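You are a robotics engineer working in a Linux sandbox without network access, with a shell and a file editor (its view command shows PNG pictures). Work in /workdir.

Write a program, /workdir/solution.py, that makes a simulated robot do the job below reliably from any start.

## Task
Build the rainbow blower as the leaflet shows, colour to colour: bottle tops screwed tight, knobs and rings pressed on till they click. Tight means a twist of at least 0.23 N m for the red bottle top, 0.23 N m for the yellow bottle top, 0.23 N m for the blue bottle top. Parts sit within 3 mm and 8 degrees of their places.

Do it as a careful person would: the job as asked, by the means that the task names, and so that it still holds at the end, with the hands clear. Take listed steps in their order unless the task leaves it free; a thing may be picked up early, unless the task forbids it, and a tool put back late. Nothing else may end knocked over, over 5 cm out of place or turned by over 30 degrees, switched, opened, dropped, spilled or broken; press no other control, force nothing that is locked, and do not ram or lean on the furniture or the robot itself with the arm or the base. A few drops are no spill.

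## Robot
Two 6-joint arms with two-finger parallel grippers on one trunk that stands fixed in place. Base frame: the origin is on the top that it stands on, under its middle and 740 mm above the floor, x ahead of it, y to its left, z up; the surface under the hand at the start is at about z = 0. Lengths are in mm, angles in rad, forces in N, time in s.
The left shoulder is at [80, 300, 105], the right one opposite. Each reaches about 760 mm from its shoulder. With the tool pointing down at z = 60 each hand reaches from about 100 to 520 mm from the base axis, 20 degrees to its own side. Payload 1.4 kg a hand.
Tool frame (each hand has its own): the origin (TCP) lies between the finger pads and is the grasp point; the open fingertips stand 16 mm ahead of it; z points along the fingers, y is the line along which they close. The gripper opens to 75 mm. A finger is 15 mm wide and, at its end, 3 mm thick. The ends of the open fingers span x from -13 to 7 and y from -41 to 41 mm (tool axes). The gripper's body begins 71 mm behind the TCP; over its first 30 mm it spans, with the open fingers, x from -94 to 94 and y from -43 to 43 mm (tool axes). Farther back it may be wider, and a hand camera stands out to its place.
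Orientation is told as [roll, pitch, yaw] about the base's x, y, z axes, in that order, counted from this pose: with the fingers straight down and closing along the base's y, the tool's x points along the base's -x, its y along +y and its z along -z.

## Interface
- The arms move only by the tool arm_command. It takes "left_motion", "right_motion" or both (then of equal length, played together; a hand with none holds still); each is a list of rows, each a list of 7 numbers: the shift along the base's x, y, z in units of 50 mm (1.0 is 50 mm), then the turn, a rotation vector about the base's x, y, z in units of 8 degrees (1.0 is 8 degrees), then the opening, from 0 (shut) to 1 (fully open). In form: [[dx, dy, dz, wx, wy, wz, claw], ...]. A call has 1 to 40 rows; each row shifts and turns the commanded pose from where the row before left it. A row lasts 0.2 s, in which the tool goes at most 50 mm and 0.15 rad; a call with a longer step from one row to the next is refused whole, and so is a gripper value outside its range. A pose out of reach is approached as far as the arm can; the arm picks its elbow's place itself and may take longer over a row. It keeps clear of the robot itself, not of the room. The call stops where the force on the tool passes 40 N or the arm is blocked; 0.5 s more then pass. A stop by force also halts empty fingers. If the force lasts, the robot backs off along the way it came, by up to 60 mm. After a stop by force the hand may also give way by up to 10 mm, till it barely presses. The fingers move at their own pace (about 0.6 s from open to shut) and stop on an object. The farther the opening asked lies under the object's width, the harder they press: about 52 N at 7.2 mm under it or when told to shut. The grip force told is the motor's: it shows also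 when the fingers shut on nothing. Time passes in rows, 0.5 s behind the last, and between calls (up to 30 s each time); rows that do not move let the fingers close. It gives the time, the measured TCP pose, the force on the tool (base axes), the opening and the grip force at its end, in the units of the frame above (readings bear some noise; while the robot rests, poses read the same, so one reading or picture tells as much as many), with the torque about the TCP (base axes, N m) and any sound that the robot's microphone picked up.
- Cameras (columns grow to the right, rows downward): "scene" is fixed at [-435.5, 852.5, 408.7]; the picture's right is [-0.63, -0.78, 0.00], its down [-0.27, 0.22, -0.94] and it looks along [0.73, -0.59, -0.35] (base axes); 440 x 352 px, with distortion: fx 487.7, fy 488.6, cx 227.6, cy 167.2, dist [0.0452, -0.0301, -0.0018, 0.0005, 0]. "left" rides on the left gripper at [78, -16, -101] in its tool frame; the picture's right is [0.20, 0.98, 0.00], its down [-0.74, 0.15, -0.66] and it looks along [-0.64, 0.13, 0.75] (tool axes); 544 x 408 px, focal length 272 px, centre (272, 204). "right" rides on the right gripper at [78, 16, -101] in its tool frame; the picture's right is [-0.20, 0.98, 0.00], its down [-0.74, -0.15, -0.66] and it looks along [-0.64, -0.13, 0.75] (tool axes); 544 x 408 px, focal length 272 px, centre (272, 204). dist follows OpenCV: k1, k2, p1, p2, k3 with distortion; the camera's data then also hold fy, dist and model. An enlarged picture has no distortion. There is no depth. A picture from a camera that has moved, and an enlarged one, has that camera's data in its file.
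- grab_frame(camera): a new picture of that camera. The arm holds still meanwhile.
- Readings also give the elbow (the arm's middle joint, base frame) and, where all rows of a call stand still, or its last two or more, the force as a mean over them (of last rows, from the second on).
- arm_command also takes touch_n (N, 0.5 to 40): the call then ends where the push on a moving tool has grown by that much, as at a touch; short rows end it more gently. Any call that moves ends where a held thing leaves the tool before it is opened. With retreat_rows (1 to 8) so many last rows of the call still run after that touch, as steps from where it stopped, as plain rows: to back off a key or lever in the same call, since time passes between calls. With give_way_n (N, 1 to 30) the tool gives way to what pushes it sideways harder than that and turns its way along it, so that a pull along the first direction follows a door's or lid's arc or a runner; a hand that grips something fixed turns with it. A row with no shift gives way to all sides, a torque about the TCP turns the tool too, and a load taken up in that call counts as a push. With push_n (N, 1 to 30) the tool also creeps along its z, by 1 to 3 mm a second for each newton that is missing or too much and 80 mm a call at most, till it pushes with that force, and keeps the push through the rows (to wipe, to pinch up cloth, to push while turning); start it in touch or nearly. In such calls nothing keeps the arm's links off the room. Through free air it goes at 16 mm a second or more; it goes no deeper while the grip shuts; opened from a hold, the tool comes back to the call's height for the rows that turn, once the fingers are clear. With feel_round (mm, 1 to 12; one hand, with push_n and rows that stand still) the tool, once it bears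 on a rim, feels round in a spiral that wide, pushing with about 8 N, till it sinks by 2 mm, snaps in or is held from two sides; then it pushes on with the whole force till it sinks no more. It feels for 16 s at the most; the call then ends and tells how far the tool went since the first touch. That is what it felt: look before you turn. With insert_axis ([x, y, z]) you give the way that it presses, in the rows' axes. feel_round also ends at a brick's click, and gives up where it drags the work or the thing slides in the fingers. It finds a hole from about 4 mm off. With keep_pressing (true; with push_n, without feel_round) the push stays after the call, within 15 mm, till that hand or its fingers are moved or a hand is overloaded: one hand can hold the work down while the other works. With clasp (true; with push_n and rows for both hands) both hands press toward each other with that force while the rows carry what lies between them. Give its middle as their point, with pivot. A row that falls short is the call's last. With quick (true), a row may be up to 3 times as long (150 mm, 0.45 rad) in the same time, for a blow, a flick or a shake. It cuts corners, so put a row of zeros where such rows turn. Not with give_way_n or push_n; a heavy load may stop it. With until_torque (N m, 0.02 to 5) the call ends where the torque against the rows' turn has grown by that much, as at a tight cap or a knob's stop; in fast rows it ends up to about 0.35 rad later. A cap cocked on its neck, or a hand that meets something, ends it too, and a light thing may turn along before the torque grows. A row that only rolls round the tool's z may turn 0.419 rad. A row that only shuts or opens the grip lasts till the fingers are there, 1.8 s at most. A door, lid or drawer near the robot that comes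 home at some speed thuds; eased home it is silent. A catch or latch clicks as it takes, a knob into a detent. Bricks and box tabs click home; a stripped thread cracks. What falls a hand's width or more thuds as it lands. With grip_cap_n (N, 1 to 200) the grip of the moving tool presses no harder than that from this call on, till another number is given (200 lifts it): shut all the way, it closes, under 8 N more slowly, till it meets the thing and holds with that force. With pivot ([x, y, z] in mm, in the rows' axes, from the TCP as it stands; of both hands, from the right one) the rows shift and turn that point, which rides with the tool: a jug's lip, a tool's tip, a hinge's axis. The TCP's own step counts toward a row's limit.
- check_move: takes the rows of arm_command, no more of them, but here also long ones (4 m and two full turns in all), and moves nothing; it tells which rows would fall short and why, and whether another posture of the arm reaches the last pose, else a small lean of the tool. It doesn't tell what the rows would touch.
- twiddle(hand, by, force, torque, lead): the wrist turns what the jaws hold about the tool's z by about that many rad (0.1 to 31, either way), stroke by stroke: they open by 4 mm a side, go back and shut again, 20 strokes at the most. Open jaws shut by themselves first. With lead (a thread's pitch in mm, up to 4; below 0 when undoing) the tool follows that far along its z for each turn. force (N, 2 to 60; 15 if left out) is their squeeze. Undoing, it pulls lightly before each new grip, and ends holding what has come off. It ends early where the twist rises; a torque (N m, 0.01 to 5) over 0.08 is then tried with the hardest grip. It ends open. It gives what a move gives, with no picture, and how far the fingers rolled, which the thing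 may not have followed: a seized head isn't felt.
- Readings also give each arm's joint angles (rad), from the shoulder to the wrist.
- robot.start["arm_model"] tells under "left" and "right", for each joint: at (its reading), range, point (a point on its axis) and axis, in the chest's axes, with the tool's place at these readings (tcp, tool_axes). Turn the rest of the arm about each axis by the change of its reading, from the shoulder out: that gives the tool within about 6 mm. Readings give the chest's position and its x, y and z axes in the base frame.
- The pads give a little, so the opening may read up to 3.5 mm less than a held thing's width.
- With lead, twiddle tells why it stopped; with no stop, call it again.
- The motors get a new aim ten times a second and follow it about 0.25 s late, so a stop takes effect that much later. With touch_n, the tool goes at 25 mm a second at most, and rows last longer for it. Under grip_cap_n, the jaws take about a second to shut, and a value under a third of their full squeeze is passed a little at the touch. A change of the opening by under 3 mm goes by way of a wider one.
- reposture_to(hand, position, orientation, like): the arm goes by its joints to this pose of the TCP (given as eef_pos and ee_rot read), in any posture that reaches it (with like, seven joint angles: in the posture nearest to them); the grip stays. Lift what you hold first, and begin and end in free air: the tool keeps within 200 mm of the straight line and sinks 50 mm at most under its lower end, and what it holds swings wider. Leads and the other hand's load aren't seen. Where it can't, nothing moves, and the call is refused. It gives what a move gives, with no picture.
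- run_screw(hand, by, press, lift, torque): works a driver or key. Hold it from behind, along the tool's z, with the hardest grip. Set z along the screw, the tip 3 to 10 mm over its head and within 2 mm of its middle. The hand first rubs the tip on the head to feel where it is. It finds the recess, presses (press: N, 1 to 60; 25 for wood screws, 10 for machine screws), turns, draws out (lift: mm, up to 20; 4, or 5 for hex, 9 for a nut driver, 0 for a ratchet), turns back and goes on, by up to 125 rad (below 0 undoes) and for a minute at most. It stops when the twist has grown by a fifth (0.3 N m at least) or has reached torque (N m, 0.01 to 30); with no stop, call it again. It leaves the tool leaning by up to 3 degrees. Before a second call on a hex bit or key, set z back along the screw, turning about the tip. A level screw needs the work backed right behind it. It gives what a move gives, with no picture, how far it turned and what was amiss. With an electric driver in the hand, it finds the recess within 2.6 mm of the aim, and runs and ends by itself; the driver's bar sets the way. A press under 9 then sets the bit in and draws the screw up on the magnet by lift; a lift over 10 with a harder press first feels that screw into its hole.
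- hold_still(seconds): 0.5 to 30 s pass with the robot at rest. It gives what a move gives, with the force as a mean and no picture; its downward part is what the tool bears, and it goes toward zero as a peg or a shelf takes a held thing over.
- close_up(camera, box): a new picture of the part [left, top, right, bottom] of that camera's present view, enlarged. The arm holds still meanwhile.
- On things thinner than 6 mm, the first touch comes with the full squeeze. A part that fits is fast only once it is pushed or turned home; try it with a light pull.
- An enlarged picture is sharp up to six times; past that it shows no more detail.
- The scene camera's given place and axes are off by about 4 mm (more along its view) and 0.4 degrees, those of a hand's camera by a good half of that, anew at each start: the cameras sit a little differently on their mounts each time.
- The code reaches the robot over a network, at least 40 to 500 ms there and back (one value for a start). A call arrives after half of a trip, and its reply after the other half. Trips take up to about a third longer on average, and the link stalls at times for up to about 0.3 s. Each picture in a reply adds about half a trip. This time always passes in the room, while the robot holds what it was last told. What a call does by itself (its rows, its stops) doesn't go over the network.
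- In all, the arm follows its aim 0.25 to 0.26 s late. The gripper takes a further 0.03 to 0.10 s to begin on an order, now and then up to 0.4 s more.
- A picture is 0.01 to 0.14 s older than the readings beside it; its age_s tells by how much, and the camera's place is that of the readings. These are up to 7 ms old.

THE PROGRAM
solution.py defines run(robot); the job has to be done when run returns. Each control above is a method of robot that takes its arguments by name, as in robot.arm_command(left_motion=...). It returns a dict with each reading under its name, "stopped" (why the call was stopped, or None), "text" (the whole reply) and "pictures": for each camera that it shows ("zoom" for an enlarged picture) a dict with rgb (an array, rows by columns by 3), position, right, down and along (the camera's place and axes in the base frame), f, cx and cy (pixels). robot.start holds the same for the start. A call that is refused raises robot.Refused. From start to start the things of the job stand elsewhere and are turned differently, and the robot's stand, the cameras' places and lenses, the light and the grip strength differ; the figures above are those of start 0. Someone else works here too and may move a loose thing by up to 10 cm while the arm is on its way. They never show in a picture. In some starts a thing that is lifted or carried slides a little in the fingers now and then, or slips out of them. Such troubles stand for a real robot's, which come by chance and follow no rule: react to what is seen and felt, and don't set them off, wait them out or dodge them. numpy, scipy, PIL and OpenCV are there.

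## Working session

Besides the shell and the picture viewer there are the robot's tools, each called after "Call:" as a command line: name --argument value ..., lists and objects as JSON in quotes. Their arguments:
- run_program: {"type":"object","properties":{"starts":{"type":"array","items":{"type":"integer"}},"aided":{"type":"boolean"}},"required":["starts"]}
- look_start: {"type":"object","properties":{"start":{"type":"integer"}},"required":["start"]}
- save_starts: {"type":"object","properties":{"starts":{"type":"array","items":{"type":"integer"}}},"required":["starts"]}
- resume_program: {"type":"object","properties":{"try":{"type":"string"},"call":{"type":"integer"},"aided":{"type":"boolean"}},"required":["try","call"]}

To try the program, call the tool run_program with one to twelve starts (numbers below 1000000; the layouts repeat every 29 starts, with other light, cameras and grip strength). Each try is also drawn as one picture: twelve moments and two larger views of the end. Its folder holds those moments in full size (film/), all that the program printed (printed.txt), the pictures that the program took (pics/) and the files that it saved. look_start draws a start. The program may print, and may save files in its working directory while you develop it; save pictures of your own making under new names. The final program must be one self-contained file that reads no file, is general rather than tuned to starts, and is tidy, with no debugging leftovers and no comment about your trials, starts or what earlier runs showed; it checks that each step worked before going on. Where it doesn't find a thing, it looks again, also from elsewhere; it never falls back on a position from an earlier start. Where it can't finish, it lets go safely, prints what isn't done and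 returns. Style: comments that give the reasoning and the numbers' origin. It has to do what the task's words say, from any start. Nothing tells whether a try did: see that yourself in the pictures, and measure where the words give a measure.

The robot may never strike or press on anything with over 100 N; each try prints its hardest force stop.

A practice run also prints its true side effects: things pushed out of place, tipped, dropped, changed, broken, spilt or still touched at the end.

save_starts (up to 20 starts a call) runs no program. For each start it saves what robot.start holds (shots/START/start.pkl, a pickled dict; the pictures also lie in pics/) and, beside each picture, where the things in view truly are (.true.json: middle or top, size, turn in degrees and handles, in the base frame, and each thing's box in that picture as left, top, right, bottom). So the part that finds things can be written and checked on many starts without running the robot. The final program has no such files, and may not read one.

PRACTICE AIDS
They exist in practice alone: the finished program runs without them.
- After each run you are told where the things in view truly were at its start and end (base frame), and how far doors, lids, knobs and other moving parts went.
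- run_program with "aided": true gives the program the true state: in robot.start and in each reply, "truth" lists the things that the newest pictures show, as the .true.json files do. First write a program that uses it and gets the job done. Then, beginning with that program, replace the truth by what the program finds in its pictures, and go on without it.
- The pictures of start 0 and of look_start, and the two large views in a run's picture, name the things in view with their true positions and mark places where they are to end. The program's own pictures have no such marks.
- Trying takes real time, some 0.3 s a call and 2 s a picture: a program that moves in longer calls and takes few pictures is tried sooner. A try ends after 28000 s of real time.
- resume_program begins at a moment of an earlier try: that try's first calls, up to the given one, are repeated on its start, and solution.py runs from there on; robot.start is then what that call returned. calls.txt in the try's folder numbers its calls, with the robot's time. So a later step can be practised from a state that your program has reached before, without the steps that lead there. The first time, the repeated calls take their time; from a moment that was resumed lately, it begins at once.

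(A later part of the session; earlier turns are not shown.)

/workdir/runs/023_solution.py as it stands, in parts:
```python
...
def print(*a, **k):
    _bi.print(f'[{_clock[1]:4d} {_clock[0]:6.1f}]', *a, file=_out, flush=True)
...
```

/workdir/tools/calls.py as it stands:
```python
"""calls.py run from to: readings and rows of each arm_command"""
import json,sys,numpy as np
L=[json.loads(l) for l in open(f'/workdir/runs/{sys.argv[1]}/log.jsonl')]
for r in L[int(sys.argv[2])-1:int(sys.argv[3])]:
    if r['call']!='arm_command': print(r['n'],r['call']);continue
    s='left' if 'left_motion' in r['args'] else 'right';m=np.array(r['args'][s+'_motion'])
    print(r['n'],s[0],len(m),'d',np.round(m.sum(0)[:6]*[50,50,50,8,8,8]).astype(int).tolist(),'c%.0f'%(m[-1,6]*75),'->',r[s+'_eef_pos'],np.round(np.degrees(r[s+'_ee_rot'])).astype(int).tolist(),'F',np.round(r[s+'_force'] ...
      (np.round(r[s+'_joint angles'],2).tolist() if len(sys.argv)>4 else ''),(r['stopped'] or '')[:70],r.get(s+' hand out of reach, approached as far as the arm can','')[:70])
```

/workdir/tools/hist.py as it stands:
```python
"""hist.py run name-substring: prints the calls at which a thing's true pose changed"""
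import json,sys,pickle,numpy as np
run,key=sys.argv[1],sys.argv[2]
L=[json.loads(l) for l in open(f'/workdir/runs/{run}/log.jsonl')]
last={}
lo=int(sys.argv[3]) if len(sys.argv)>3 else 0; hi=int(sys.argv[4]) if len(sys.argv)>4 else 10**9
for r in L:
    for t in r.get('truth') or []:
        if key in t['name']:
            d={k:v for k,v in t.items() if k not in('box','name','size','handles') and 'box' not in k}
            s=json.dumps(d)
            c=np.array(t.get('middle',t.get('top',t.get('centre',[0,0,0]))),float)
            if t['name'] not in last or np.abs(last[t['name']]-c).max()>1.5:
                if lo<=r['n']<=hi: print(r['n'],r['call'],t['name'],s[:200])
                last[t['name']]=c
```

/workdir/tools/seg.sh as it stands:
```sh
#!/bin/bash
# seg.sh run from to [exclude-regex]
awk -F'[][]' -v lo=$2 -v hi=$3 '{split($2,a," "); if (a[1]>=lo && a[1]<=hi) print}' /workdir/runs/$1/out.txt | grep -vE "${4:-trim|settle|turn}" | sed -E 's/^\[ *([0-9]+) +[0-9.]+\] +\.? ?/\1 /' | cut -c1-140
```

```bash
cd /workdir && tools/seg.sh 023_start15 245 300 xxx; python3 tools/calls.py 023_start15 250 282; python3 tools/hist.py 023_start15 "valve" 240 300
```

```text
245 lower [0.11, -0.03, 9.51] [-0.1, -0.2, 0.6] 
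246 lower [-0.35, -0.15, 2.78] [0.4, -0.4, 0.7] 
247 lower [-0.52, 0.42, 0.84] [0.3, 0.0, 2.7] 
248 lower [-0.37, 0.58, 1.69] [1.3, -0.7, 6.8] 
248 lower [-0.48, 0.2, 1.78] [1.3, -0.7, 6.8] 
252 box 0.97 439 [-0.11, 0.14, 0.27, -0.23, -0.51, 0.11]
253 sight check valve 0.88 112 [-0.82, 0.6, 0.06, 0.07, 0.33, 0.0]
253 confirm [-0.46, -0.54, -0.21] 0.9
253 STEP valve blue
253 choose 8.93 left 0 [131.8, 255.89, 0.01] None
254 relax short [2.7, -0.2, 2.1] 
257 sight check valve 0.94 204 [0.54, -0.14, -1.13, 0.13, 0.24, 0.0]
258 relax short [1.1, 0.1, 1.1] 
259 settle [-6.47, 2.13, -27.38]
259 trim [-6.47, 2.13]
260 relax short [0.5, 0.2, 0.4] 
261 trim [-6.29, 2.03]
262 relax short [-0.3, 1.1, 0.1] 
263 trim [-6.29, 2.03]
264 relax short [0.9, -1.0, 0.1] 
265 TROUBLE blue valve: the left hand is held up short of its aim
265 choose 12.56 left 0 [132.34, 255.75, 0.01] None
266 relax short [-1.0, -0.5, -0.4] 
269 sight check valve 0.97 210 [0.16, 0.02, -1.28, 0.06, 0.21, 0.0]
270 relax short [-0.1, -0.7, 0.9] 
271 settle [-6.35, 1.97, -27.65]
271 trim [-6.35, 1.97]
272 relax short [0.4, -0.9, -0.1] 
273 trim [-6.25, 1.86]
274 relax short [0.2, -0.4, 0.2] 
275 trim [-6.15, 1.75]
276 relax short [0.4, -0.6, 0.5] 
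277 TROUBLE blue valve: the left hand is held up short of its aim
278 choose 14.11 left 28 [132.5, 255.77, 0.01] [[0.0, 0.0, 1.0], [300.0, -140.0, 0.0]]
281 sight check valve 1.0 244 [-1.79, -1.12, 0.54, 0.06, 0.02, 0.0]
282 settle [-0.02, -0.04, -0.08]
282 trim [-0.02, -0.04]
284 sight check valve 1.0 213 [0.2, 0.05, 0.49, 0.06, -0.03, -0.0]
285 settle [0.27, 1.13, 0.22]
285 trim [0.27, 1.13]
286 gripped 13.0 [0.61, 0.84, 0.58]
290 sight check valve 1.0 145 [-0.19, -0.19, 1.07, -1.43, 0.57, 0.0]
291 settle [-1.87, -1.37, 1.77]
291 trim [-1.87, -1.37]
291 lower [1.87, 1.37, 4.33] [-0.4, 2.9, 0.4] 
292 lower [1.12, -0.4, 2.06] [0.6, 0.5, 0.8] 
293 lower [1.15, -1.18, 0.05] [1.0, -0.6, 0.8] 
294 lower [2.9, -1.24, 0.65] [0.1, -1.8, 3.5] 
297 choose 4.48 right 15 [303.51, -140.92, 0.0] None
250 l 2 d [0, 0, 0, 0, 0, 0] c21 -> [262.4, 88.3, 63.3] [-2, -15, -44] F [0, -1, -1] op 20.8   
251 l 2 d [0, -2, 38, 0, 0, 0] c21 -> [261.9, 88.1, 95.0] [-2, -14, -44] F [1, -1, -1] op 20.8   
252 grab_frame
253 close_up
254 l 9 d [-130, 170, -29, 7, 19, 53] c36 -> [138.6, 254.5, 74.1] [-1, 3, 8] F [3, 0, 2] op 35.7   row 8 (row 8: the arm would meet the robot's body; short by 3.0 mm and
255 reposture_to
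256 grab_frame
257 close_up
258 l 4 d [-7, 1, -30, 0, 2, 2] c36 -> [138.4, 254.3, 72.0] [-1, 3, 8] F [1, 0, 1] op 35.7   row 1 (row 1: the arm would meet the robot's body; short by 7.0 mm and
259 reposture_to
260 l 2 d [-7, 3, 2, 1, 2, 0] c36 -> [138.0, 254.5, 72.2] [-1, 3, 8] F [0, 0, 0] op 35.7   row 1 (row 1: the arm would meet the robot's body; short by 7.0 mm and
261 reposture_to
262 l 2 d [-6, 2, 1, 1, 2, 0] c36 -> [138.2, 254.5, 72.2] [-1, 3, 8] F [0, 1, 0] op 35.7   row 1 (row 1: the arm would meet the robot's body; short by 8.0 mm and
263 reposture_to
264 l 2 d [-6, 2, 1, 1, 2, 0] c36 -> [138.2, 254.8, 72.2] [-1, 3, 8] F [1, -1, 0] op 35.7   row 1 (row 1: the arm would meet the robot's body; short by 6.0 mm and
265 reposture_to
266 l 2 d [-6, 2, 0, 0, 1, 1] c36 -> [138.2, 254.7, 72.3] [-1, 3, 8] F [-1, 0, 0] op 35.7   row 1 (row 1: the arm would meet the robot's body; short by 6.0 mm and
267 reposture_to
268 grab_frame
269 close_up
270 l 4 d [-7, 2, -29, 0, 2, 2] c36 -> [138.5, 254.6, 72.2] [-1, 3, 8] F [0, -1, 1] op 35.7   row 1 (row 1: the arm would meet the robot's body; short by 10.0 mm an
271 reposture_to
272 l 2 d [-7, 2, 2, 0, 2, 0] c36 -> [138.3, 254.8, 72.2] [-1, 3, 8] F [0, -1, 0] op 35.7   row 1 (row 1: the arm would meet the robot's body; short by 6.0 mm and
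273 reposture_to
274 l 2 d [-7, 2, 2, 0, 2, 0] c36 -> [138.2, 254.9, 72.1] [-1, 3, 8] F [0, 0, 0] op 35.7   row 1 (row 1: the arm would meet the robot's body; short by 6.0 mm and
275 reposture_to
276 l 2 d [-6, 2, 2, 0, 2, 0] c36 -> [138.2, 255.0, 72.1] [-1, 3, 8] F [0, -1, 0] op 35.7   row 1 (row 1: the arm would meet the robot's body; short by 6.0 mm and
277 reposture_to
278 l 2 d [1, 0, 37, 0, 0, 0] c36 -> [137.6, 255.7, 106.7] [-1, 3, 8] F [0, 2, -2] op 35.7   
279 l 7 d [4, 1, -30, -9, 28, 24] c36 -> [142.9, 256.8, 80.1] [1, 32, 33] F [0, -1, 1] op 35.7   
280 grab_frame
281 close_up
282 l 4 d [-3, -2, -27, 0, 0, 0] c36 -> [140.7, 254.9, 53.4] [0, 32, 33] F [0, 1, 1] op 35.7   
240 arm_command check valve {"centre": [262.0, 79.0, 63.0], "yaw": -152.0, "tilt": 3, "foot_top_z": [48.0, 78.0]}
240 arm_command check valve {"centre": [266.0, 173.0, 46.0], "yaw": 3.0, "tilt": 0, "foot_top_z": [32.0, 60.0]}
240 arm_command check valve {"centre": [132.0, 256.0, 14.0], "yaw": -26.0, "tilt": 0, "foot_top_z": [0.0, 28.0]}
241 arm_command check valve {"centre": [263.0, 78.0, 63.0], "yaw": -152.0, "tilt": 3, "foot_top_z": [48.0, 78.0]}
241 arm_command check valve {"centre": [266.0, 173.0, 46.0], "yaw": 3.0, "tilt": 0, "foot_top_z": [32.0, 60.0]}
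241 arm_command check valve {"centre": [132.0, 256.0, 14.0], "yaw": -26.0, "tilt": 0, "foot_top_z": [0.0, 28.0]}
242 arm_command check valve {"centre": [262.0, 80.0, 62.0], "yaw": -152.0, "tilt": 3, "foot_top_z": [47.0, 77.0]}
242 arm_command check valve {"centre": [266.0, 173.0, 46.0], "yaw": 3.0, "tilt": 0, "foot_top_z": [32.0, 60.0]}
242 arm_command check valve {"centre": [132.0, 256.0, 14.0], "yaw": -26.0, "tilt": 0, "foot_top_z": [0.0, 28.0]}
243 arm_command check valve {"centre": [263.0, 79.0, 62.0], "yaw": -152.0, "tilt": 3, "foot_top_z": [47.0, 77.0]}
243 arm_command check valve {"centre": [266.0, 173.0, 46.0], "yaw": 3.0, "tilt": 0, "foot_top_z": [32.0, 60.0]}
243 arm_command check valve {"centre": [132.0, 256.0, 14.0], "yaw": -26.0, "tilt": 0, "foot_top_z": [0.0, 28.0]}
244 arm_command check valve {"centre": [263.0, 79.0, 59.0], "yaw": -152.0, "tilt": 3, "foot_top_z": [44.0, 74.0]}
244 arm_command check valve {"centre": [266.0, 173.0, 46.0], "yaw": 3.0, "tilt": 0, "foot_top_z": [32.0, 60.0]}
244 arm_command check valve {"centre": [132.0, 256.0, 14.0], "yaw": -26.0, "tilt": 0, "foot_top_z": [0.0, 28.0]}
245 arm_command check valve {"centre": [263.0, 79.0, 56.0], "yaw": -152.0, "tilt": 4, "foot_top_z": [41.0, 71.0]}
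245 arm_command check valve {"centre": [266.0, 173.0, 46.0], "yaw": 3.0, "tilt": 0, "foot_top_z": [32.0, 60.0]}
245 arm_command check valve {"centre": [132.0, 256.0, 14.0], "yaw": -26.0, "tilt": 0, "foot_top_z": [0.0, 28.0]}
246 arm_command check valve {"centre": [264.0, 79.0, 49.0], "yaw": -152.0, "tilt": 3, "foot_top_z": [34.0, 64.0]}
246 arm_command check valve {"centre": [266.0, 173.0, 46.0], "yaw": 3.0, "tilt": 0, "foot_top_z": [32.0, 60.0]}
246 arm_command check valve {"centre": [132.0, 256.0, 14.0], "yaw": -26.0, "tilt": 0, "foot_top_z": [0.0, 28.0]}
247 arm_command check valve {"centre": [264.0, 79.0, 47.0], "yaw": -152.0, "tilt": 3, "foot_top_z": [32.0, 62.0]}
247 arm_command check valve {"centre": [266.0, 173.0, 46.0], "yaw": 3.0, "tilt": 0, "foot_top_z": [32.0, 60.0]}
247 arm_command check valve {"centre": [132.0, 256.0, 14.0], "yaw": -26.0, "tilt": 0, "foot_top_z": [0.0, 28.0]}
248 arm_command check valve {"centre": [264.0, 79.0, 47.0], "yaw": -152.0, "tilt": 3, "foot_top_z": [32.0, 62.0]}
248 arm_command check valve {"centre": [266.0, 173.0, 46.0], "yaw": 3.0, "tilt": 0, "foot_top_z": [32.0, 60.0]}
248 arm_command check valve {"centre": [132.0, 256.0, 14.0], "yaw": -26.0, "tilt": 0, "foot_top_z": [0.0, 28.0]}
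249 reposture_to check valve {"centre": [264.0, 79.0, 47.0], "yaw": -152.0, "tilt": 3, "foot_top_z": [32.0, 62.0]}
249 reposture_to check valve {"centre": [266.0, 173.0, 46.0], "yaw": 3.0, "tilt": 0, "foot_top_z": [32.0, 60.0]}
249 reposture_to check valve {"centre": [132.0, 256.0, 14.0], "yaw": -26.0, "tilt": 0, "foot_top_z": [0.0, 28.0]}
250 arm_command check valve {"centre": [264.0, 79.0, 46.0], "yaw": -152.0, "tilt": 0, "foot_top_z": [32.0, 60.0]}
250 arm_command check valve {"centre": [266.0, 173.0, 46.0], "yaw": 3.0, "tilt": 0, "foot_top_z": [32.0, 60.0]}
250 arm_command check valve {"centre": [132.0, 256.0, 14.0], "yaw": -26.0, "tilt": 0, "foot_top_z": [0.0, 28.0]}
251 arm_command check valve {"centre": [264.0, 79.0, 46.0], "yaw": -152.0, "tilt": 0, "foot_top_z": [32.0, 60.0]}
251 arm_command check valve {"centre": [266.0, 173.0, 46.0], "yaw": 3.0, "tilt": 0, "foot_top_z": [32.0, 60.0]}
251 arm_command check valve {"centre": [132.0, 256.0, 14.0], "yaw": -26.0, "tilt": 0, "foot_top_z": [0.0, 28.0]}
252 grab_frame check valve {"centre": [264.0, 79.0, 46.0], "yaw": -152.0, "tilt": 0, "foot_top_z": [32.0, 60.0]}
252 grab_frame check valve {"centre": [266.0, 173.0, 46.0], "yaw": 3.0, "tilt": 0, "foot_top_z": [32.0, 60.0]}
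252 grab_frame check valve {"centre": [132.0, 256.0, 14.0], "yaw": -26.0, "tilt": 0, "foot_top_z": [0.0, 28.0]}
253 close_up check valve {"centre": [264.0, 79.0, 46.0], "yaw": -152.0, "tilt": 0, "foot_top_z": [32.0, 60.0]}
253 close_up check valve {"centre": [266.0, 173.0, 46.0], "yaw": 3.0, "tilt": 0, "foot_top_z": [32.0, 60.0]}
253 close_up check valve {"centre": [132.0, 256.0, 14.0], "yaw": -26.0, "tilt": 0, "foot_top_z": [0.0, 28.0]}
254 arm_command check valve {"centre": [264.0, 79.0, 46.0], "yaw": -152.0, "tilt": 0, "foot_top_z": [32.0, 60.0]}
254 arm_command check valve {"centre": [266.0, 173.0, 46.0], "yaw": 3.0, "tilt": 0, "foot_top_z": [32.0, 60.0]}
254 arm_command check valve {"centre": [132.0, 256.0, 14.0], "yaw": -26.0, "tilt": 0, "foot_top_z": [0.0, 28.0]}
255 reposture_to check valve {"centre": [264.0, 79.0, 46.0], "yaw": -152.0, "tilt": 0, "foot_top_z": [32.0, 60.0]}
255 reposture_to check valve {"centre": [266.0, 173.0, 46.0], "yaw": 3.0, "tilt": 0, "foot_top_z": [32.0, 60.0]}
255 reposture_to check valve {"centre": [132.0, 256.0, 14.0], "yaw": -26.0, "tilt": 0, "foot_top_z": [0.0, 28.0]}
256 grab_frame check valve {"centre": [264.0, 79.0, 46.0], "yaw": -152.0, "tilt": 0, "foot_top_z": [32.0, 60.0]}
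256 grab_frame check valve {"centre": [266.0, 173.0, 46.0], "yaw": 3.0, "tilt": 0, "foot_top_z": [32.0, 60.0]}
256 grab_frame check valve {"centre": [132.0, 256.0, 14.0], "yaw": -26.0, "tilt": 0, "foot_top_z": [0.0, 28.0]}
257 close_up check valve {"centre": [264.0, 79.0, 46.0], "yaw": -152.0, "tilt": 0, "foot_top_z": [32.0, 60.0]}
257 close_up check valve {"centre": [266.0, 173.0, 46.0], "yaw": 3.0, "tilt": 0, "foot_top_z": [32.0, 60.0]}
257 close_up check valve {"centre": [132.0, 256.0, 14.0], "yaw": -26.0, "tilt": 0, "foot_top_z": [0.0, 28.0]}
258 arm_command check valve {"centre": [264.0, 79.0, 46.0], "yaw": -152.0, "tilt": 0, "foot_top_z": [32.0, 60.0]}
258 arm_command check valve {"centre": [266.0, 173.0, 46.0], "yaw": 3.0, "tilt": 0, "foot_top_z": [32.0, 60.0]}
258 arm_command check valve {"centre": [132.0, 256.0, 14.0], "yaw": -26.0, "tilt": 0, "foot_top_z": [0.0, 28.0]}
259 reposture_to check valve {"centre": [264.0, 79.0, 46.0], "yaw": -152.0, "tilt": 0, "foot_top_z": [32.0, 60.0]}
259 reposture_to check valve {"centre": [266.0, 173.0, 46.0], "yaw": 3.0, "tilt": 0, "foot_top_z": [32.0, 60.0]}
259 reposture_to check valve {"centre": [132.0, 256.0, 14.0], "yaw": -26.0, "tilt": 0, "foot_top_z": [0.0, 28.0]}
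260 arm_command check valve {"centre": [264.0, 79.0, 46.0], "yaw": -152.0, "tilt": 0, "foot_top_z": [32.0, 60.0]}
260 arm_command check valve {"centre": [266.0, 173.0, 46.0], "yaw": 3.0, "tilt": 0, "foot_top_z": [32.0, 60.0]}
260 arm_command check valve {"centre": [132.0, 256.0, 14.0], "yaw": -26.0, "tilt": 0, "foot_top_z": [0.0, 28.0]}
261 reposture_to check valve {"centre": [264.0, 79.0, 46.0], "yaw": -152.0, "tilt": 0, "foot_top_z": [32.0, 60.0]}
261 reposture_to check valve {"centre": [266.0, 173.0, 46.0], "yaw": 3.0, "tilt": 0, "foot_top_z": [32.0, 60.0]}
261 reposture_to check valve {"centre": [132.0, 256.0, 14.0], "yaw": -26.0, "tilt": 0, "foot_top_z": [0.0, 28.0]}
262 arm_command check valve {"centre": [264.0, 79.0, 46.0], "yaw": -152.0, "tilt": 0, "foot_top_z": [32.0, 60.0]}
262 arm_command check valve {"centre": [266.0, 173.0, 46.0], "yaw": 3.0, "tilt": 0, "foot_top_z": [32.0, 60.0]}
262 arm_command check valve {"centre": [132.0, 256.0, 14.0], "yaw": -26.0, "tilt": 0, "foot_top_z": [0.0, 28.0]}
263 reposture_to check valve {"centre": [264.0, 79.0, 46.0], "yaw": -152.0, "tilt": 0, "foot_top_z": [32.0, 60.0]}
263 reposture_to check valve {"centre": [266.0, 173.0, 46.0], "yaw": 3.0, "tilt": 0, "foot_top_z": [32.0, 60.0]}
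263 reposture_to check valve {"centre": [132.0, 256.0, 14.0], "yaw": -26.0, "tilt": 0, "foot_top_z": [0.0, 28.0]}
264 arm_command check valve {"centre": [264.0, 79.0, 46.0], "yaw": -152.0, "tilt": 0, "foot_top_z": [32.0, 60.0]}
264 arm_command check valve {"centre": [266.0, 173.0, 46.0], "yaw": 3.0, "tilt": 0, "foot_top_z": [32.0, 60.0]}
264 arm_command check valve {"centre": [132.0, 256.0, 14.0], "yaw": -26.0, "tilt": 0, "foot_top_z": [0.0, 28.0]}
265 reposture_to check valve {"centre": [264.0, 79.0, 46.0], "yaw": -152.0, "tilt": 0, "foot_top_z": [32.0, 60.0]}
265 reposture_to check valve {"centre": [266.0, 173.0, 46.0], "yaw": 3.0, "tilt": 0, "foot_top_z": [32.0, 60.0]}
265 reposture_to check valve {"centre": [132.0, 256.0, 14.0], "yaw": -26.0, "tilt": 0, "foot_top_z": [0.0, 28.0]}
266 arm_command check valve {"centre": [264.0, 79.0, 46.0], "yaw": -152.0, "tilt": 0, "foot_top_z": [32.0, 60.0]}
266 arm_command check valve {"centre": [266.0, 173.0, 46.0], "yaw": 3.0, "tilt": 0, "foot_top_z": [32.0, 60.0]}
266 arm_command check valve {"centre": [132.0, 256.0, 14.0], "yaw": -26.0, "tilt": 0, "foot_top_z": [0.0, 28.0]}
267 reposture_to check valve {"centre": [264.0, 79.0, 46.0], "yaw": -152.0, "tilt": 0, "foot_top_z": [32.0, 60.0]}
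267 reposture_to check valve {"centre": [266.0, 173.0, 46.0], "yaw": 3.0, "tilt": 0, "foot_top_z": [32.0, 60.0]}
267 reposture_to check valve {"centre": [132.0, 256.0, 14.0], "yaw": -26.0, "tilt": 0, "foot_top_z": [0.0, 28.0]}
268 grab_frame check valve {"centre": [264.0, 79.0, 46.0], "yaw": -152.0, "tilt": 0, "foot_top_z": [32.0, 60.0]}
268 grab_frame check valve {"centre": [266.0, 173.0, 46.0], "yaw": 3.0, "tilt": 0, "foot_top_z": [32.0, 60.0]}
268 grab_frame check valve {"centre": [132.0, 256.0, 14.0], "yaw": -26.0, "tilt": 0, "foot_top_z": [0.0, 28.0]}
269 close_up check valve {"centre": [264.0, 79.0, 46.0], "yaw": -152.0, "tilt": 0, "foot_top_z": [32.0, 60.0]}
269 close_up check valve {"centre": [266.0, 173.0, 46.0], "yaw": 3.0, "tilt": 0, "foot_top_z": [32.0, 60.0]}
269 close_up check valve {"centre": [132.0, 256.0, 14.0], "yaw": -26.0, "tilt": 0, "foot_top_z": [0.0, 28.0]}
270 arm_command check valve {"centre": [264.0, 79.0, 46.0], "yaw": -152.0, "tilt": 0, "foot_top_z": [32.0, 60.0]}
270 arm_command check valve {"centre": [266.0, 173.0, 46.0], "yaw": 3.0, "tilt": 0, "foot_top_z": [32.0, 60.0]}
270 arm_command check valve {"centre": [132.0, 256.0, 14.0], "yaw": -26.0, "tilt": 0, "foot_top_z": [0.0, 28.0]}
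271 reposture_to check valve {"centre": [264.0, 79.0, 46.0], "yaw": -152.0, "tilt": 0, "foot_top_z": [32.0, 60.0]}
271 reposture_to check valve {"centre": [266.0, 173.0, 46.0], "yaw": 3.0, "tilt": 0, "foot_top_z": [32.0, 60.0]}
271 reposture_to check valve {"centre": [132.0, 256.0, 14.0], "yaw": -26.0, "tilt": 0, "foot_top_z": [0.0, 28.0]}
272 arm_command check valve {"centre": [264.0, 79.0, 46.0], "yaw": -152.0, "tilt": 0, "foot_top_z": [32.0, 60.0]}
272 arm_command check valve {"centre": [266.0, 173.0, 46.0], "yaw": 3.0, "tilt": 0, "foot_top_z": [32.0, 60.0]}
272 arm_command check valve {"centre": [132.0, 256.0, 14.0], "yaw": -26.0, "tilt": 0, "foot_top_z": [0.0, 28.0]}
273 reposture_to check valve {"centre": [264.0, 79.0, 46.0], "yaw": -152.0, "tilt": 0, "foot_top_z": [32.0, 60.0]}
273 reposture_to check valve {"centre": [266.0, 173.0, 46.0], "yaw": 3.0, "tilt": 0, "foot_top_z": [32.0, 60.0]}
273 reposture_to check valve {"centre": [132.0, 256.0, 14.0], "yaw": -26.0, "tilt": 0, "foot_top_z": [0.0, 28.0]}
274 arm_command check valve {"centre": [264.0, 79.0, 46.0], "yaw": -152.0, "tilt": 0, "foot_top_z": [32.0, 60.0]}
274 arm_command check valve {"centre": [266.0, 173.0, 46.0], "yaw": 3.0, "tilt": 0, "foot_top_z": [32.0, 60.0]}
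274 arm_command check valve {"centre": [132.0, 256.0, 14.0], "yaw": -26.0, "tilt": 0, "foot_top_z": [0.0, 28.0]}
275 reposture_to check valve {"centre": [264.0, 79.0, 46.0], "yaw": -152.0, "tilt": 0, "foot_top_z": [32.0, 60.0]}
275 reposture_to check valve {"centre": [266.0, 173.0, 46.0], "yaw": 3.0, "tilt": 0, "foot_top_z": [32.0, 60.0]}
275 reposture_to check valve {"centre": [132.0, 256.0, 14.0], "yaw": -26.0, "tilt": 0, "foot_top_z": [0.0, 28.0]}
276 arm_command check valve {"centre": [264.0, 79.0, 46.0], "yaw": -152.0, "tilt": 0, "foot_top_z": [32.0, 60.0]}
276 arm_command check valve {"centre": [266.0, 173.0, 46.0], "yaw": 3.0, "tilt": 0, "foot_top_z": [32.0, 60.0]}
276 arm_command check valve {"centre": [132.0, 256.0, 14.0], "yaw": -26.0, "tilt": 0, "foot_top_z": [0.0, 28.0]}
277 reposture_to check valve {"centre": [264.0, 79.0, 46.0], "yaw": -152.0, "tilt": 0, "foot_top_z": [32.0, 60.0]}
277 reposture_to check valve {"centre": [266.0, 173.0, 46.0], "yaw": 3.0, "tilt": 0, "foot_top_z": [32.0, 60.0]}
277 reposture_to check valve {"centre": [132.0, 256.0, 14.0], "yaw": -26.0, "tilt": 0, "foot_top_z": [0.0, 28.0]}
278 arm_command check valve {"centre": [264.0, 79.0, 46.0], "yaw": -152.0, "tilt": 0, "foot_top_z": [32.0, 60.0]}
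278 arm_command check valve {"centre": [266.0, 173.0, 46.0], "yaw": 3.0, "tilt": 0, "foot_top_z": [32.0, 60.0]}
278 arm_command check valve {"centre": [132.0, 256.0, 14.0], "yaw": -26.0, "tilt": 0, "foot_top_z": [0.0, 28.0]}
279 arm_command check valve {"centre": [264.0, 79.0, 46.0], "yaw": -152.0, "tilt": 0, "foot_top_z": [32.0, 60.0]}
279 arm_command check valve {"centre": [266.0, 173.0, 46.0], "yaw": 3.0, "tilt": 0, "foot_top_z": [32.0, 60.0]}
279 arm_command check valve {"centre": [132.0, 256.0, 14.0], "yaw": -26.0, "tilt": 0, "foot_top_z": [0.0, 28.0]}
280 grab_frame check valve {"centre": [264.0, 79.0, 46.0], "yaw": -152.0, "tilt": 0, "foot_top_z": [32.0, 60.0]}
280 grab_frame check valve {"centre": [266.0, 173.0, 46.0], "yaw": 3.0, "tilt": 0, "foot_top_z": [32.0, 60.0]}
280 grab_frame check valve {"centre": [132.0, 256.0, 14.0], "yaw": -26.0, "tilt": 0, "foot_top_z": [0.0, 28.0]}
281 close_up check valve {"centre": [264.0, 79.0, 46.0], "yaw": -152.0, "tilt": 0, "foot_top_z": [32.0, 60.0]}
281 close_up check valve {"centre": [266.0, 173.0, 46.0], "yaw": 3.0, "tilt": 0, "foot_top_z": [32.0, 60.0]}
281 close_up check valve {"centre": [132.0, 256.0, 14.0], "yaw": -26.0, "tilt": 0, "foot_top_z": [0.0, 28.0]}
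282 arm_command check valve {"centre": [264.0, 79.0, 46.0], "yaw": -152.0, "tilt": 0, "foot_top_z": [32.0, 60.0]}
282 arm_command check valve {"centre": [266.0, 173.0, 46.0], "yaw": 3.0, "tilt": 0, "foot_top_z": [32.0, 60.0]}
282 arm_command check valve {"centre": [132.0, 256.0, 14.0], "yaw": -26.0, "tilt": 0, "foot_top_z": [0.0, 28.0]}
283 grab_frame check valve {"centre": [264.0, 79.0, 46.0], "yaw": -152.0, "tilt": 0, "foot_top_z": [32.0, 60.0]}
283 grab_frame check valve {"centre": [266.0, 173.0, 46.0], "yaw": 3.0, "tilt": 0, "foot_top_z": [32.0, 60.0]}
283 grab_frame check valve {"centre": [132.0, 256.0, 14.0], "yaw": -26.0, "tilt": 0, "foot_top_z": [0.0, 28.0]}
284 close_up check valve {"centre": [264.0, 79.0, 46.0], "yaw": -152.0, "tilt": 0, "foot_top_z": [32.0, 60.0]}
284 close_up check valve {"centre": [266.0, 173.0, 46.0], "yaw": 3.0, "tilt": 0, "foot_top_z": [32.0, 60.0]}
284 close_up check valve {"centre": [132.0, 256.0, 14.0], "yaw": -26.0, "tilt": 0, "foot_top_z": [0.0, 28.0]}
285 arm_command check valve {"centre": [264.0, 79.0, 46.0], "yaw": -152.0, "tilt": 0, "foot_top_z": [32.0, 60.0]}
285 arm_command check valve {"centre": [266.0, 173.0, 46.0], "yaw": 3.0, "tilt": 0, "foot_top_z": [32.0, 60.0]}
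285 arm_command check valve {"centre": [132.0, 256.0, 14.0], "yaw": -26.0, "tilt": 0, "foot_top_z": [0.0, 28.0]}
286 arm_command check valve {"centre": [264.0, 79.0, 46.0], "yaw": -152.0, "tilt": 0, "foot_top_z": [32.0, 60.0]}
286 arm_command check valve {"centre": [266.0, 173.0, 46.0], "yaw": 3.0, "tilt": 0, "foot_top_z": [32.0, 60.0]}
286 arm_command check valve {"centre": [132.0, 256.0, 14.0], "yaw": -26.0, "tilt": 1, "foot_top_z": [0.0, 28.0]}
287 arm_command check valve {"centre": [264.0, 79.0, 46.0], "yaw": -152.0, "tilt": 0, "foot_top_z": [32.0, 60.0]}
287 arm_command check valve {"centre": [266.0, 173.0, 46.0], "yaw": 3.0, "tilt": 0, "foot_top_z": [32.0, 60.0]}
287 arm_command check valve {"centre": [133.0, 256.0, 39.0], "yaw": -26.0, "tilt": 1, "foot_top_z": [25.0, 53.0]}
288 arm_command check valve {"centre": [264.0, 79.0, 46.0], "yaw": -152.0, "tilt": 0, "foot_top_z": [32.0, 60.0]}
288 arm_command check valve {"centre": [266.0, 173.0, 46.0], "yaw": 3.0, "tilt": 0, "foot_top_z": [32.0, 60.0]}
288 arm_command check valve {"centre": [299.0, -138.0, 43.0], "yaw": 132.0, "tilt": 1, "foot_top_z": [29.0, 58.0]}
289 grab_frame check valve {"centre": [264.0, 79.0, 46.0], "yaw": -152.0, "tilt": 0, "foot_top_z": [32.0, 60.0]}
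289 grab_frame check valve {"centre": [266.0, 173.0, 46.0], "yaw": 3.0, "tilt": 0, "foot_top_z": [32.0, 60.0]}
289 grab_frame check valve {"centre": [299.0, -138.0, 43.0], "yaw": 132.0, "tilt": 1, "foot_top_z": [29.0, 58.0]}
290 close_up check valve {"centre": [264.0, 79.0, 46.0], "yaw": -152.0, "tilt": 0, "foot_top_z": [32.0, 60.0]}
290 close_up check valve {"centre": [266.0, 173.0, 46.0], "yaw": 3.0, "tilt": 0, "foot_top_z": [32.0, 60.0]}
290 close_up check valve {"centre": [299.0, -138.0, 43.0], "yaw": 132.0, "tilt": 1, "foot_top_z": [29.0, 58.0]}
291 arm_command check valve {"centre": [264.0, 79.0, 46.0], "yaw": -152.0, "tilt": 0, "foot_top_z": [32.0, 60.0]}
291 arm_command check valve {"centre": [266.0, 173.0, 46.0], "yaw": 3.0, "tilt": 0, "foot_top_z": [32.0, 60.0]}
291 arm_command check valve {"centre": [302.0, -137.0, 19.0], "yaw": 132.0, "tilt": 2, "foot_top_z": [4.0, 33.0]}
292 arm_command check valve {"centre": [264.0, 79.0, 46.0], "yaw": -152.0, "tilt": 0, "foot_top_z": [32.0, 60.0]}
292 arm_command check valve {"centre": [266.0, 173.0, 46.0], "yaw": 3.0, "tilt": 0, "foot_top_z": [32.0, 60.0]}
292 arm_command check valve {"centre": [301.0, -139.0, 16.0], "yaw": 132.0, "tilt": 2, "foot_top_z": [2.0, 31.0]}
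293 arm_command check valve {"centre": [264.0, 79.0, 46.0], "yaw": -152.0, "tilt": 0, "foot_top_z": [32.0, 60.0]}
293 arm_command check valve {"centre": [266.0, 173.0, 46.0], "yaw": 3.0, "tilt": 0, "foot_top_z": [32.0, 60.0]}
293 arm_command check valve {"centre": [301.0, -139.0, 14.0], "yaw": 132.0, "tilt": 2, "foot_top_z": [0.0, 29.0]}
294 arm_command check valve {"centre": [264.0, 79.0, 46.0], "yaw": -152.0, "tilt": 0, "foot_top_z": [32.0, 60.0]}
294 arm_command check valve {"centre": [266.0, 173.0, 46.0], "yaw": 3.0, "tilt": 0, "foot_top_z": [32.0, 60.0]}
294 arm_command check valve {"centre": [302.0, -140.0, 15.0], "yaw": 132.0, "tilt": 3, "foot_top_z": [0.0, 29.0]}
295 reposture_to check valve {"centre": [264.0, 79.0, 46.0], "yaw": -152.0, "tilt": 0, "foot_top_z": [32.0, 60.0]}
295 reposture_to check valve {"centre": [266.0, 173.0, 46.0], "yaw": 3.0, "tilt": 0, "foot_top_z": [32.0, 60.0]}
295 reposture_to check valve {"centre": [302.0, -140.0, 15.0], "yaw": 132.0, "tilt": 3, "foot_top_z": [0.0, 29.0]}
296 arm_command check valve {"centre": [264.0, 79.0, 46.0], "yaw": -152.0, "tilt": 0, "foot_top_z": [32.0, 60.0]}
296 arm_command check valve {"centre": [266.0, 173.0, 46.0], "yaw": 3.0, "tilt": 0, "foot_top_z": [32.0, 60.0]}
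296 arm_command check valve {"centre": [303.0, -140.0, 14.0], "yaw": 132.0, "tilt": 0, "foot_top_z": [0.0, 28.0]}
297 arm_command check valve {"centre": [264.0, 79.0, 46.0], "yaw": -152.0, "tilt": 0, "foot_top_z": [32.0, 60.0]}
297 arm_command check valve {"centre": [266.0, 173.0, 46.0], "yaw": 3.0, "tilt": 0, "foot_top_z": [32.0, 60.0]}
297 arm_command check valve {"centre": [303.0, -140.0, 14.0], "yaw": 132.0, "tilt": 0, "foot_top_z": [0.0, 28.0]}
298 arm_command check valve {"centre": [264.0, 79.0, 46.0], "yaw": -152.0, "tilt": 0, "foot_top_z": [32.0, 60.0]}
298 arm_command check valve {"centre": [266.0, 173.0, 46.0], "yaw": 3.0, "tilt": 0, "foot_top_z": [32.0, 60.0]}
298 arm_command check valve {"centre": [303.0, -140.0, 14.0], "yaw": 132.0, "tilt": 0, "foot_top_z": [0.0, 28.0]}
299 arm_command check valve {"centre": [264.0, 79.0, 46.0], "yaw": -152.0, "tilt": 0, "foot_top_z": [32.0, 60.0]}
299 arm_command check valve {"centre": [266.0, 173.0, 46.0], "yaw": 3.0, "tilt": 0, "foot_top_z": [32.0, 60.0]}
299 arm_command check valve {"centre": [303.0, -140.0, 14.0], "yaw": 132.0, "tilt": 0, "foot_top_z": [0.0, 28.0]}
300 grab_frame check valve {"centre": [264.0, 79.0, 46.0], "yaw": -152.0, "tilt": 0, "foot_top_z": [32.0, 60.0]}
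300 grab_frame check valve {"centre": [266.0, 173.0, 46.0], "yaw": 3.0, "tilt": 0, "foot_top_z": [32.0, 60.0]}
300 grab_frame check valve {"centre": [303.0, -140.0, 14.0], "yaw": 132.0, "tilt": 0, "foot_top_z": [0.0, 28.0]}
```

```bash
cd /workdir && cat > tools/hist.py <<'E'
"""hist.py run name-substring [from to]: prints the calls at which a thing's true pose is new (>1.5 mm from any in the call before)"""
import json,sys,numpy as np
run,key=sys.argv[1],sys.argv[2]
L=[json.loads(l) for l in open(f'/workdir/runs/{run}/log.jsonl')]
seen=[]
lo=int(sys.argv[3]) if len(sys.argv)>3 else 0; hi=int(sys.argv[4]) if len(sys.argv)>4 else 10**9
for r in L:
    for t in r.get('truth') or []:
        if key in t['name']:
            c=np.r_[t['centre'],t.get('tilt',0)/2]
            if not any(n==t['name'] and np.abs(p-c).max()<1.5 for n,p in seen[-8:]):
                if lo<=r['n']<=hi: print(r['n'],t['name'],t['centre'],'yaw',t['yaw'],'tilt',t.get('tilt'))
                seen.append((t['name'],c))
E
tools/seg.sh 023_start15 343 365; python3 tools/hist.py 023_start15 "red bottle" 0 375 | tail -12; echo; tools/seg.sh 023_start6 466 486; python3 tools/hist.py 023_start6 "yellow bottle" 0 490 | tail; echo;  tools/seg.sh 023_start14 165 184; python3 tools/hist.py 023_start14 "valve" 160 190 | tail -5
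```

```text
343 lower [-1.23, 1.61, 0.59] [1.0, -1.2, 3.7] 
346 choose 7.44 left 30 [298.79, -158.47, 0.0] None
350 sight red bottle top 0.0 0 [-16.6, 32.32, 0.19, 0.02, -0.03, 0.0]
350 sight red bottle top 0.1 16 [-9.33, 26.93, -0.14, -0.01, 0.02, 0.0]
350 sight red bottle top 0.04 7 [-1.08, -2.19, 0.22, 0.04, -0.02, -0.0]
352 TROUBLE red bottle: the red bottle top is not where it was
352 peek right 361.12 [0.7, -0.02, 1.67, 1.14, -0.0, 1.83]
355 box 0.92 337 [-0.99, -0.75, -0.74, 0.08, -1.43, 0.23]
356 anyhow red bottle top [(2.1, 79, 18), (2.1, 79, 18), (2.1, 79, 18), (2.09, 79, 18)] 1.0 [[-0.36, 0.91, 0.19], [300.92, -166.47, 17.81]]
356 choose 14.63 right 62 [300.92, -166.47, 17.81] [[0.0, 0.0, 1.0], [300.0, -160.0, 0.0]]
359 sight red bottle top 1.0 311 [-0.57, -0.16, -3.63, -0.43, -0.16, -0.04]
362 sight red bottle top 0.91 116 [-0.06, 1.53, 0.63, -0.31, -0.11, -0.07]
364 gripped 51.2 [0.18, 0.46, 0.49]
1 red bottle top [367.0, 7.0, 26.0] yaw 145.0 tilt 90
336 red bottle top [368.0, 6.0, 46.0] yaw 146.0 tilt 89
337 red bottle top [299.0, -161.0, 70.0] yaw 5.0 tilt 2
340 red bottle top [301.0, -169.0, 48.0] yaw 5.0 tilt 13
341 red bottle top [301.0, -168.0, 45.0] yaw 5.0 tilt 13
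345 red bottle top [285.0, -129.0, 23.0] yaw 17.0 tilt 77
365 red bottle top [287.0, -128.0, 44.0] yaw 18.0 tilt 77
366 red bottle top [298.0, -163.0, 62.0] yaw -41.0 tilt 2
369 red bottle top [297.0, -159.0, 47.0] yaw -41.0 tilt 1
370 red bottle top [298.0, -159.0, 45.0] yaw -41.0 tilt 1
371 red bottle top [299.0, -158.0, 42.0] yaw -41.0 tilt 1
372 red bottle top [301.0, -157.0, 42.0] yaw -41.0 tilt 1

468 box 0.8 169 [-0.63, -1.67, -0.11, 0.02, -0.07, -0.11]
469 sight red bottle top 1.0 134 [-0.47, -0.29, -1.01, -0.9, 0.66, -0.0]
469 confirm [0.27, -0.44, -0.92] 1.18
469 STEP bottle yellow
469 choose 8.73 right 38 [313.78, -287.31, 0.71] None
473 sight yellow bottle top 0.0 0 [-18.0, 0.0, 0.0, 0.0, 0.0, 0.0]
473 sight yellow bottle top 0.0 0 [0.0, 0.0, 0.0, 0.0, 0.0, 0.0]
473 sight yellow bottle top 0.0 0 [0.0, 0.0, 0.0, 0.0, 0.0, 0.0]
474 TROUBLE yellow bottle: the yellow bottle top is not where it was
474 peek right 104.63 [0.0, -0.24, 1.86, 1.17, -0.0, -1.22]
476 box 0.0 0 [0.0, 0.0, 0.0, 0.0, 0.0, 0.0]
477 anyhow yellow bottle top [(2.13, 79, 18), (2.12, 79, 18), (2.12, 79, 18), (1.77, 76, 16)] 1.0 [[0.94, -0.29, 0.2], [215.06, -256.02, 17.
477 choose 12.08 right 62 [215.06, -256.02, 17.78] [[0.0, 0.0, 1.0], [180.0, 12.0, 0.0]]
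480 sight yellow bottle top 0.95 194 [-1.33, -0.15, -1.5, 0.21, 0.64, -0.06]
484 sight yellow bottle top 0.89 117 [0.35, 0.13, 0.2, -0.0, 0.13, 0.22]
486 gripped 51.1 [-0.83, 0.23, -0.07]
1 yellow bottle top [314.0, -287.0, 42.0] yaw -155.0 tilt 0
57 yellow bottle top [253.0, -269.0, 24.0] yaw -119.0 tilt 79
487 yellow bottle top [252.0, -268.0, 46.0] yaw -119.0 tilt 79
488 yellow bottle top [186.0, 7.0, 70.0] yaw -48.0 tilt 1

166 box 0.95 296 [-0.57, 0.5, 0.12, 0.3, -0.47, 0.13]
167 sight check valve 0.84 114 [-0.73, -1.11, 0.65, -0.16, 0.62, 0.0]
167 confirm [0.92, -0.51, 0.06] 1.19
167 STEP valve yellow
167 choose 4.68 right 22 [343.01, 117.22, -0.11] None
170 sight check valve 0.0 0 [0.0, 0.0, 0.0, 0.0, 0.0, 0.0]
170 sight check valve 0.0 0 [0.0, 0.0, 0.0, 0.0, 0.0, 0.0]
170 sight check valve 0.0 0 [0.0, 0.0, 0.0, 0.0, 0.0, 0.0]
172 TROUBLE yellow valve: the check valve is not where it was
172 peek right 110.44 [1.05, 0.48, 1.04, 1.27, 0.0, -0.0]
174 box 0.0 0 [0.0, 0.0, 0.0, 0.0, 0.0, 0.0]
175 anyhow check valve [(0.6, 30, 7), (0.49, 27, 6), (0.49, 60, 12), (0.45, 29, 6)] 1.0 [[-0.19, -0.47, 0.86], [320.33, 56.85, 6.84]]
176 anyhow check valve [(1.81, 0, 0), (1.8, 0, 0), (1.8, 0, 0), (1.31, 29, 6)] 1.0 [[0.0, 0.0, 1.0], [270.15, 113.33, 0.08]]
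176 choose 4.95 right 15 [270.15, 113.33, 0.08] None
179 sight check valve 0.89 191 [0.35, 1.95, -2.38, -0.05, 0.25, -0.0]
182 sight check valve 0.87 183 [0.04, 0.58, -2.17, -0.3, 0.43, 0.0]
183 choose 4.73 right 15 [270.55, 115.86, 0.08] None
160 check valve [337.0, -98.0, 48.0] yaw 12.0 tilt 1
161 check valve [337.0, -98.0, 46.0] yaw 12.0 tilt 1
168 check valve [269.0, 113.0, 14.0] yaw 176.0 tilt 0
```

```bash
cd /workdir && tools/seg.sh 023_start15 326 346 xx; python3 tools/calls.py 023_start15 334 346; python3 - <<'E'
import json
L=[json.loads(l) for l in open('runs/023_start6/log.jsonl')]
for r in L[:60]:
    for t in r.get('truth') or []:
        if 'yellow bottle' in t['name'] and r['call']!='arm_command': print(r['n'],t['centre'],t['tilt'],end=' | ')
E
echo; tools/seg.sh 023_start6 44 60; python3 tools/calls.py 023_start6 44 58
```

```text
326 sight check valve 0.7 90 [-1.68, -0.58, 0.69, -0.64, 0.62, 0.0]
326 sight check valve 0.76 102 [-1.92, -0.65, 1.38, 0.49, 0.06, 0.01]
326 sight check valve 0.05 9 [-1.13, -0.24, 9.76, 0.53, -1.22, 0.01]
326 confirm [0.61, -1.43, 0.68] 0.98
326 STEP bottle red
326 choose 14.71 right 60 [389.77, 42.77, 27.62] [[0.0, 0.0, 1.0], [300.0, -160.0, 0.0]]
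329 sight red bottle top 1.0 173 [4.07, 0.38, -1.73, -0.48, 0.35, -0.57]
330 settle [0.3, 0.19, -1.52]
330 trim [0.3, 0.19]
332 sight red bottle top 0.74 121 [3.04, 1.37, 0.09, 0.75, -0.53, -0.04]
332 sight red bottle top 0.74 121 [3.16, 1.54, 0.11, 0.81, -0.57, -0.02]
332 sight red bottle top 0.09 14 [-16.2, -23.86, 0.08, -0.56, 0.42, -2.16]
333 settle [1.87, 0.08, 0.15]
333 trim [1.87, 0.08]
334 trim [0.13, 0.63]
335 gripped 51.1 [1.0, 0.61, 0.53]
339 sight red bottle top 0.38 48 [0.83, 0.41, 0.73, 0.62, -0.76, 0.02]
339 sight red bottle top 0.06 7 [4.2, -12.36, 1.59, -11.59, -2.41, -0.21]
339 sight red bottle top 0.64 50 [-5.97, 14.9, 3.05, 11.74, 4.62, 0.23]
339 sight red bottle top 0.2 27 [-0.9, 3.0, 2.28, 0.1, -0.61, 0.01]
339 sight red bottle top 0.38 51 [0.61, -2.76, -0.48, -1.91, -0.68, -0.03]
339 sight red bottle top 0.31 39 [2.75, -11.28, 5.87, -11.79, -4.36, -0.02]
339 sight red bottle top 0.79 53 [-5.23, 16.87, 3.6, 13.31, 4.14, 0.17]
339 sight red bottle top 0.3 41 [3.23, -15.42, -1.92, -11.4, -2.98, -0.14]
339 sight red bottle top 0.0 0 [-2.64, 9.23, -0.53, 11.54, 3.3, 0.11]
339 sight red bottle top 0.36 46 [6.34, -21.55, 3.82, -21.87, -7.98, 0.19]
339 sight red bottle top 0.0 0 [-7.23, 25.09, 4.71, 23.07, 6.6, 0.23]
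339 sight red bottle top 0.2 25 [-1.02, 5.23, 3.26, 1.83, 0.19, 0.01]
339 sight red bottle top 0.0 0 [2.07, -7.11, -3.02, 0.0, 0.0, 0.0]
339 sight red bottle top 0.41 52 [5.97, -19.75, 4.78, -19.99, -7.5, 0.22]
339 sight red bottle top 0.0 0 [-8.26, 28.65, 6.22, 23.07, 6.6, 0.23]
339 sight red bottle top 0.17 21 [7.26, -29.92, 3.47, -21.43, -6.24, -0.18]
339 sight red bottle top 0.0 0 [-6.19, 21.53, 3.19, 23.07, 6.6, 0.23]
339 sight red bottle top 0.07 9 [2.04, -6.9, 4.37, -10.27, -2.72, -0.14]
339 sight red bottle top 0.84 54 [-4.78, 17.3, 4.49, 13.86, 3.85, 0.13]
340 settle [0.25, -0.78, 0.89]
340 trim [0.25, -0.78]
340 lower [-0.25, 0.78, 4.94] [2.5, -1.3, -0.7] 
341 lower [-0.78, 1.1, 2.31] [0.1, -0.4, 1.3] 
342 lower [-1.31, 1.37, 0.42] [0.4, -1.4, 2.3] 
343 lower [-1.23, 1.61, 0.59] [1.0, -1.2, 3.7] 
346 choose 7.44 left 30 [298.79, -158.47, 0.0] None
334 r 2 d [2, -1, 0, 0, -1, 0] c73 -> [353.0, -12.3, 37.3] [3, -31, 49] F [0, 0, 2] op 72.6   
335 r 2 d [0, 0, 0, 0, 0, 0] c0 -> [353.1, -12.5, 37.2] [3, -31, 49] F [-1, 0, 1] op 51.1   
336 r 2 d [2, 1, 32, 1, -1, 0] c0 -> [353.5, -12.7, 58.3] [4, -30, 49] F [0, 1, -2] op 51.1   
337 r 24 d [-50, -159, 29, 31, 85, -116] c0 -> [305.4, -171.9, 96.3] [-6, 59, -81] F [0, 1, 1] op 51.1   
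338 grab_frame
339 close_up
340 r 4 d [-1, 0, -18, -14, -4, 1] c0 -> [305.4, -172.4, 75.8] [-5, 47, -81] F [2, -1, -1] op 51.1   
341 r 4 d [0, 0, -7, 0, 1, 0] c0 -> [304.7, -172.1, 72.7] [-5, 47, -81] F [0, 0, 1] op 51.1   
342 r 4 d [0, 0, -4, 0, 0, 0] c0 -> [304.0, -171.7, 70.6] [-5, 47, -81] F [0, -1, 2] op 51.1   
343 r 4 d [0, 0, -4, 0, 0, 0] c0 -> [304.1, -171.6, 70.4] [-5, 47, -81] F [1, -1, 4] op 51.1   
344 reposture_to
345 r 2 d [0, 0, 0, 0, 0, 0] c73 -> [304.2, -171.9, 70.7] [-5, 47, -81] F [0, 0, 1] op 72.8   
346 r 2 d [2, 0, 37, 0, 0, 0] c73 -> [303.6, -171.4, 105.0] [-5, 47, -81] F [0, -1, -1] op 72.8   
2 [314.0, -287.0, 42.0] 0 | 4 [314.0, -287.0, 42.0] 0 | 6 [314.0, -287.0, 42.0] 0 | 8 [314.0, -287.0, 42.0] 0 | 10 [314.0, -287.0, 42.0] 0 | 12 [314.0, -287.0, 42.0] 0 | 14 [314.0, -287.0, 42.0] 0 | 16 [314.0, -287.0, 42.0] 0 | 18 [314.0, -287.0, 42.0] 0 | 20 [314.0, -287.0, 42.0] 0 | 22 [314.0, -287.0, 42.0] 0 | 24 [314.0, -287.0, 42.0] 0 | 26 [314.0, -287.0, 42.0] 0 | 28 [314.0, -287.0, 42.0] 0 | 30 [314.0, -287.0, 42.0] 0 | 32 [314.0, -287.0, 42.0] 0 | 34 [314.0, -287.0, 42.0] 0 | 36 [314.0, -287.0, 42.0] 0 | 38 [314.0, -287.0, 42.0] 0 | 40 [314.0, -287.0, 42.0] 0 | 42 [314.0, -287.0, 42.0] 0 | 44 [314.0, -287.0, 42.0] 0 | 46 [314.0, -287.0, 42.0] 0 | 48 [314.0, -287.0, 42.0] 0 | 50 [314.0, -287.0, 42.0] 0 | 52 [314.0, -287.0, 42.0] 0 | 54 [314.0, -287.0, 42.0] 0 | 56 [314.0, -287.0, 42.0] 0 | 58 [253.0, -269.0, 24.0] 79 | 59 [253.0, -269.0, 24.0] 79 | 
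56 map 15 ['blue clamp ring [393. 375.  -0.]', 'red clamp ring [304. 486.   0.]', 'check valve [318. 334.  -0.]', 'check valve [265. 308.  -
56 STEP knob blue
56 choose 4.45 right 15 [275.58, -168.56, 0.1] None
59 sight blue knob 0.78 124 [0.88, 1.15, 0.75, 0.05, 0.22, 0.0]
59 sight blue knob 0.78 124 [0.86, 1.15, 0.77, 0.06, 0.22, -0.0]
59 sight blue knob 0.78 124 [0.85, 1.14, 0.79, 0.05, 0.22, 0.0]
44 grab_frame
45 l 21 d [-209, 97, 0, 0, 0, -150] c75 -> [60.5, 546.7, 163.7] [0, 0, -25] F [1, 3, 2] op 75.2   
46 grab_frame
47 l 9 d [176, -245, 0, 0, 0, 25] c75 -> [234.7, 298.6, 164.2] [0, 0, 0] F [0, 0, 0] op 75.2   
48 grab_frame
49 r 7 d [71, -164, -5, 0, 0, -45] c75 -> [306.1, -464.9, 159.2] [0, 0, -45] F [-2, 2, -2] op 74.8   
50 grab_frame
51 r 12 d [-38, 16, 5, 0, 0, -80] c75 -> [269.9, -447.8, 163.0] [0, 0, -125] F [-1, 1, -2] op 74.8   
52 grab_frame
53 r 21 d [-209, -97, 0, 0, 0, 150] c75 -> [61.4, -546.3, 163.9] [0, 0, 25] F [0, -1, 1] op 74.8   
54 grab_frame
55 r 9 d [176, 245, 0, 0, 0, -25] c75 -> [238.2, -299.5, 164.5] [0, 0, 0] F [1, -1, 1] op 74.8   
56 grab_frame
57 r 11 d [40, 125, -109, 2, -11, 31] c42 -> [277.5, -173.9, 57.4] [-1, -13, 32] F [1, 1, 2] op 42.1   
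58 grab_frame
```

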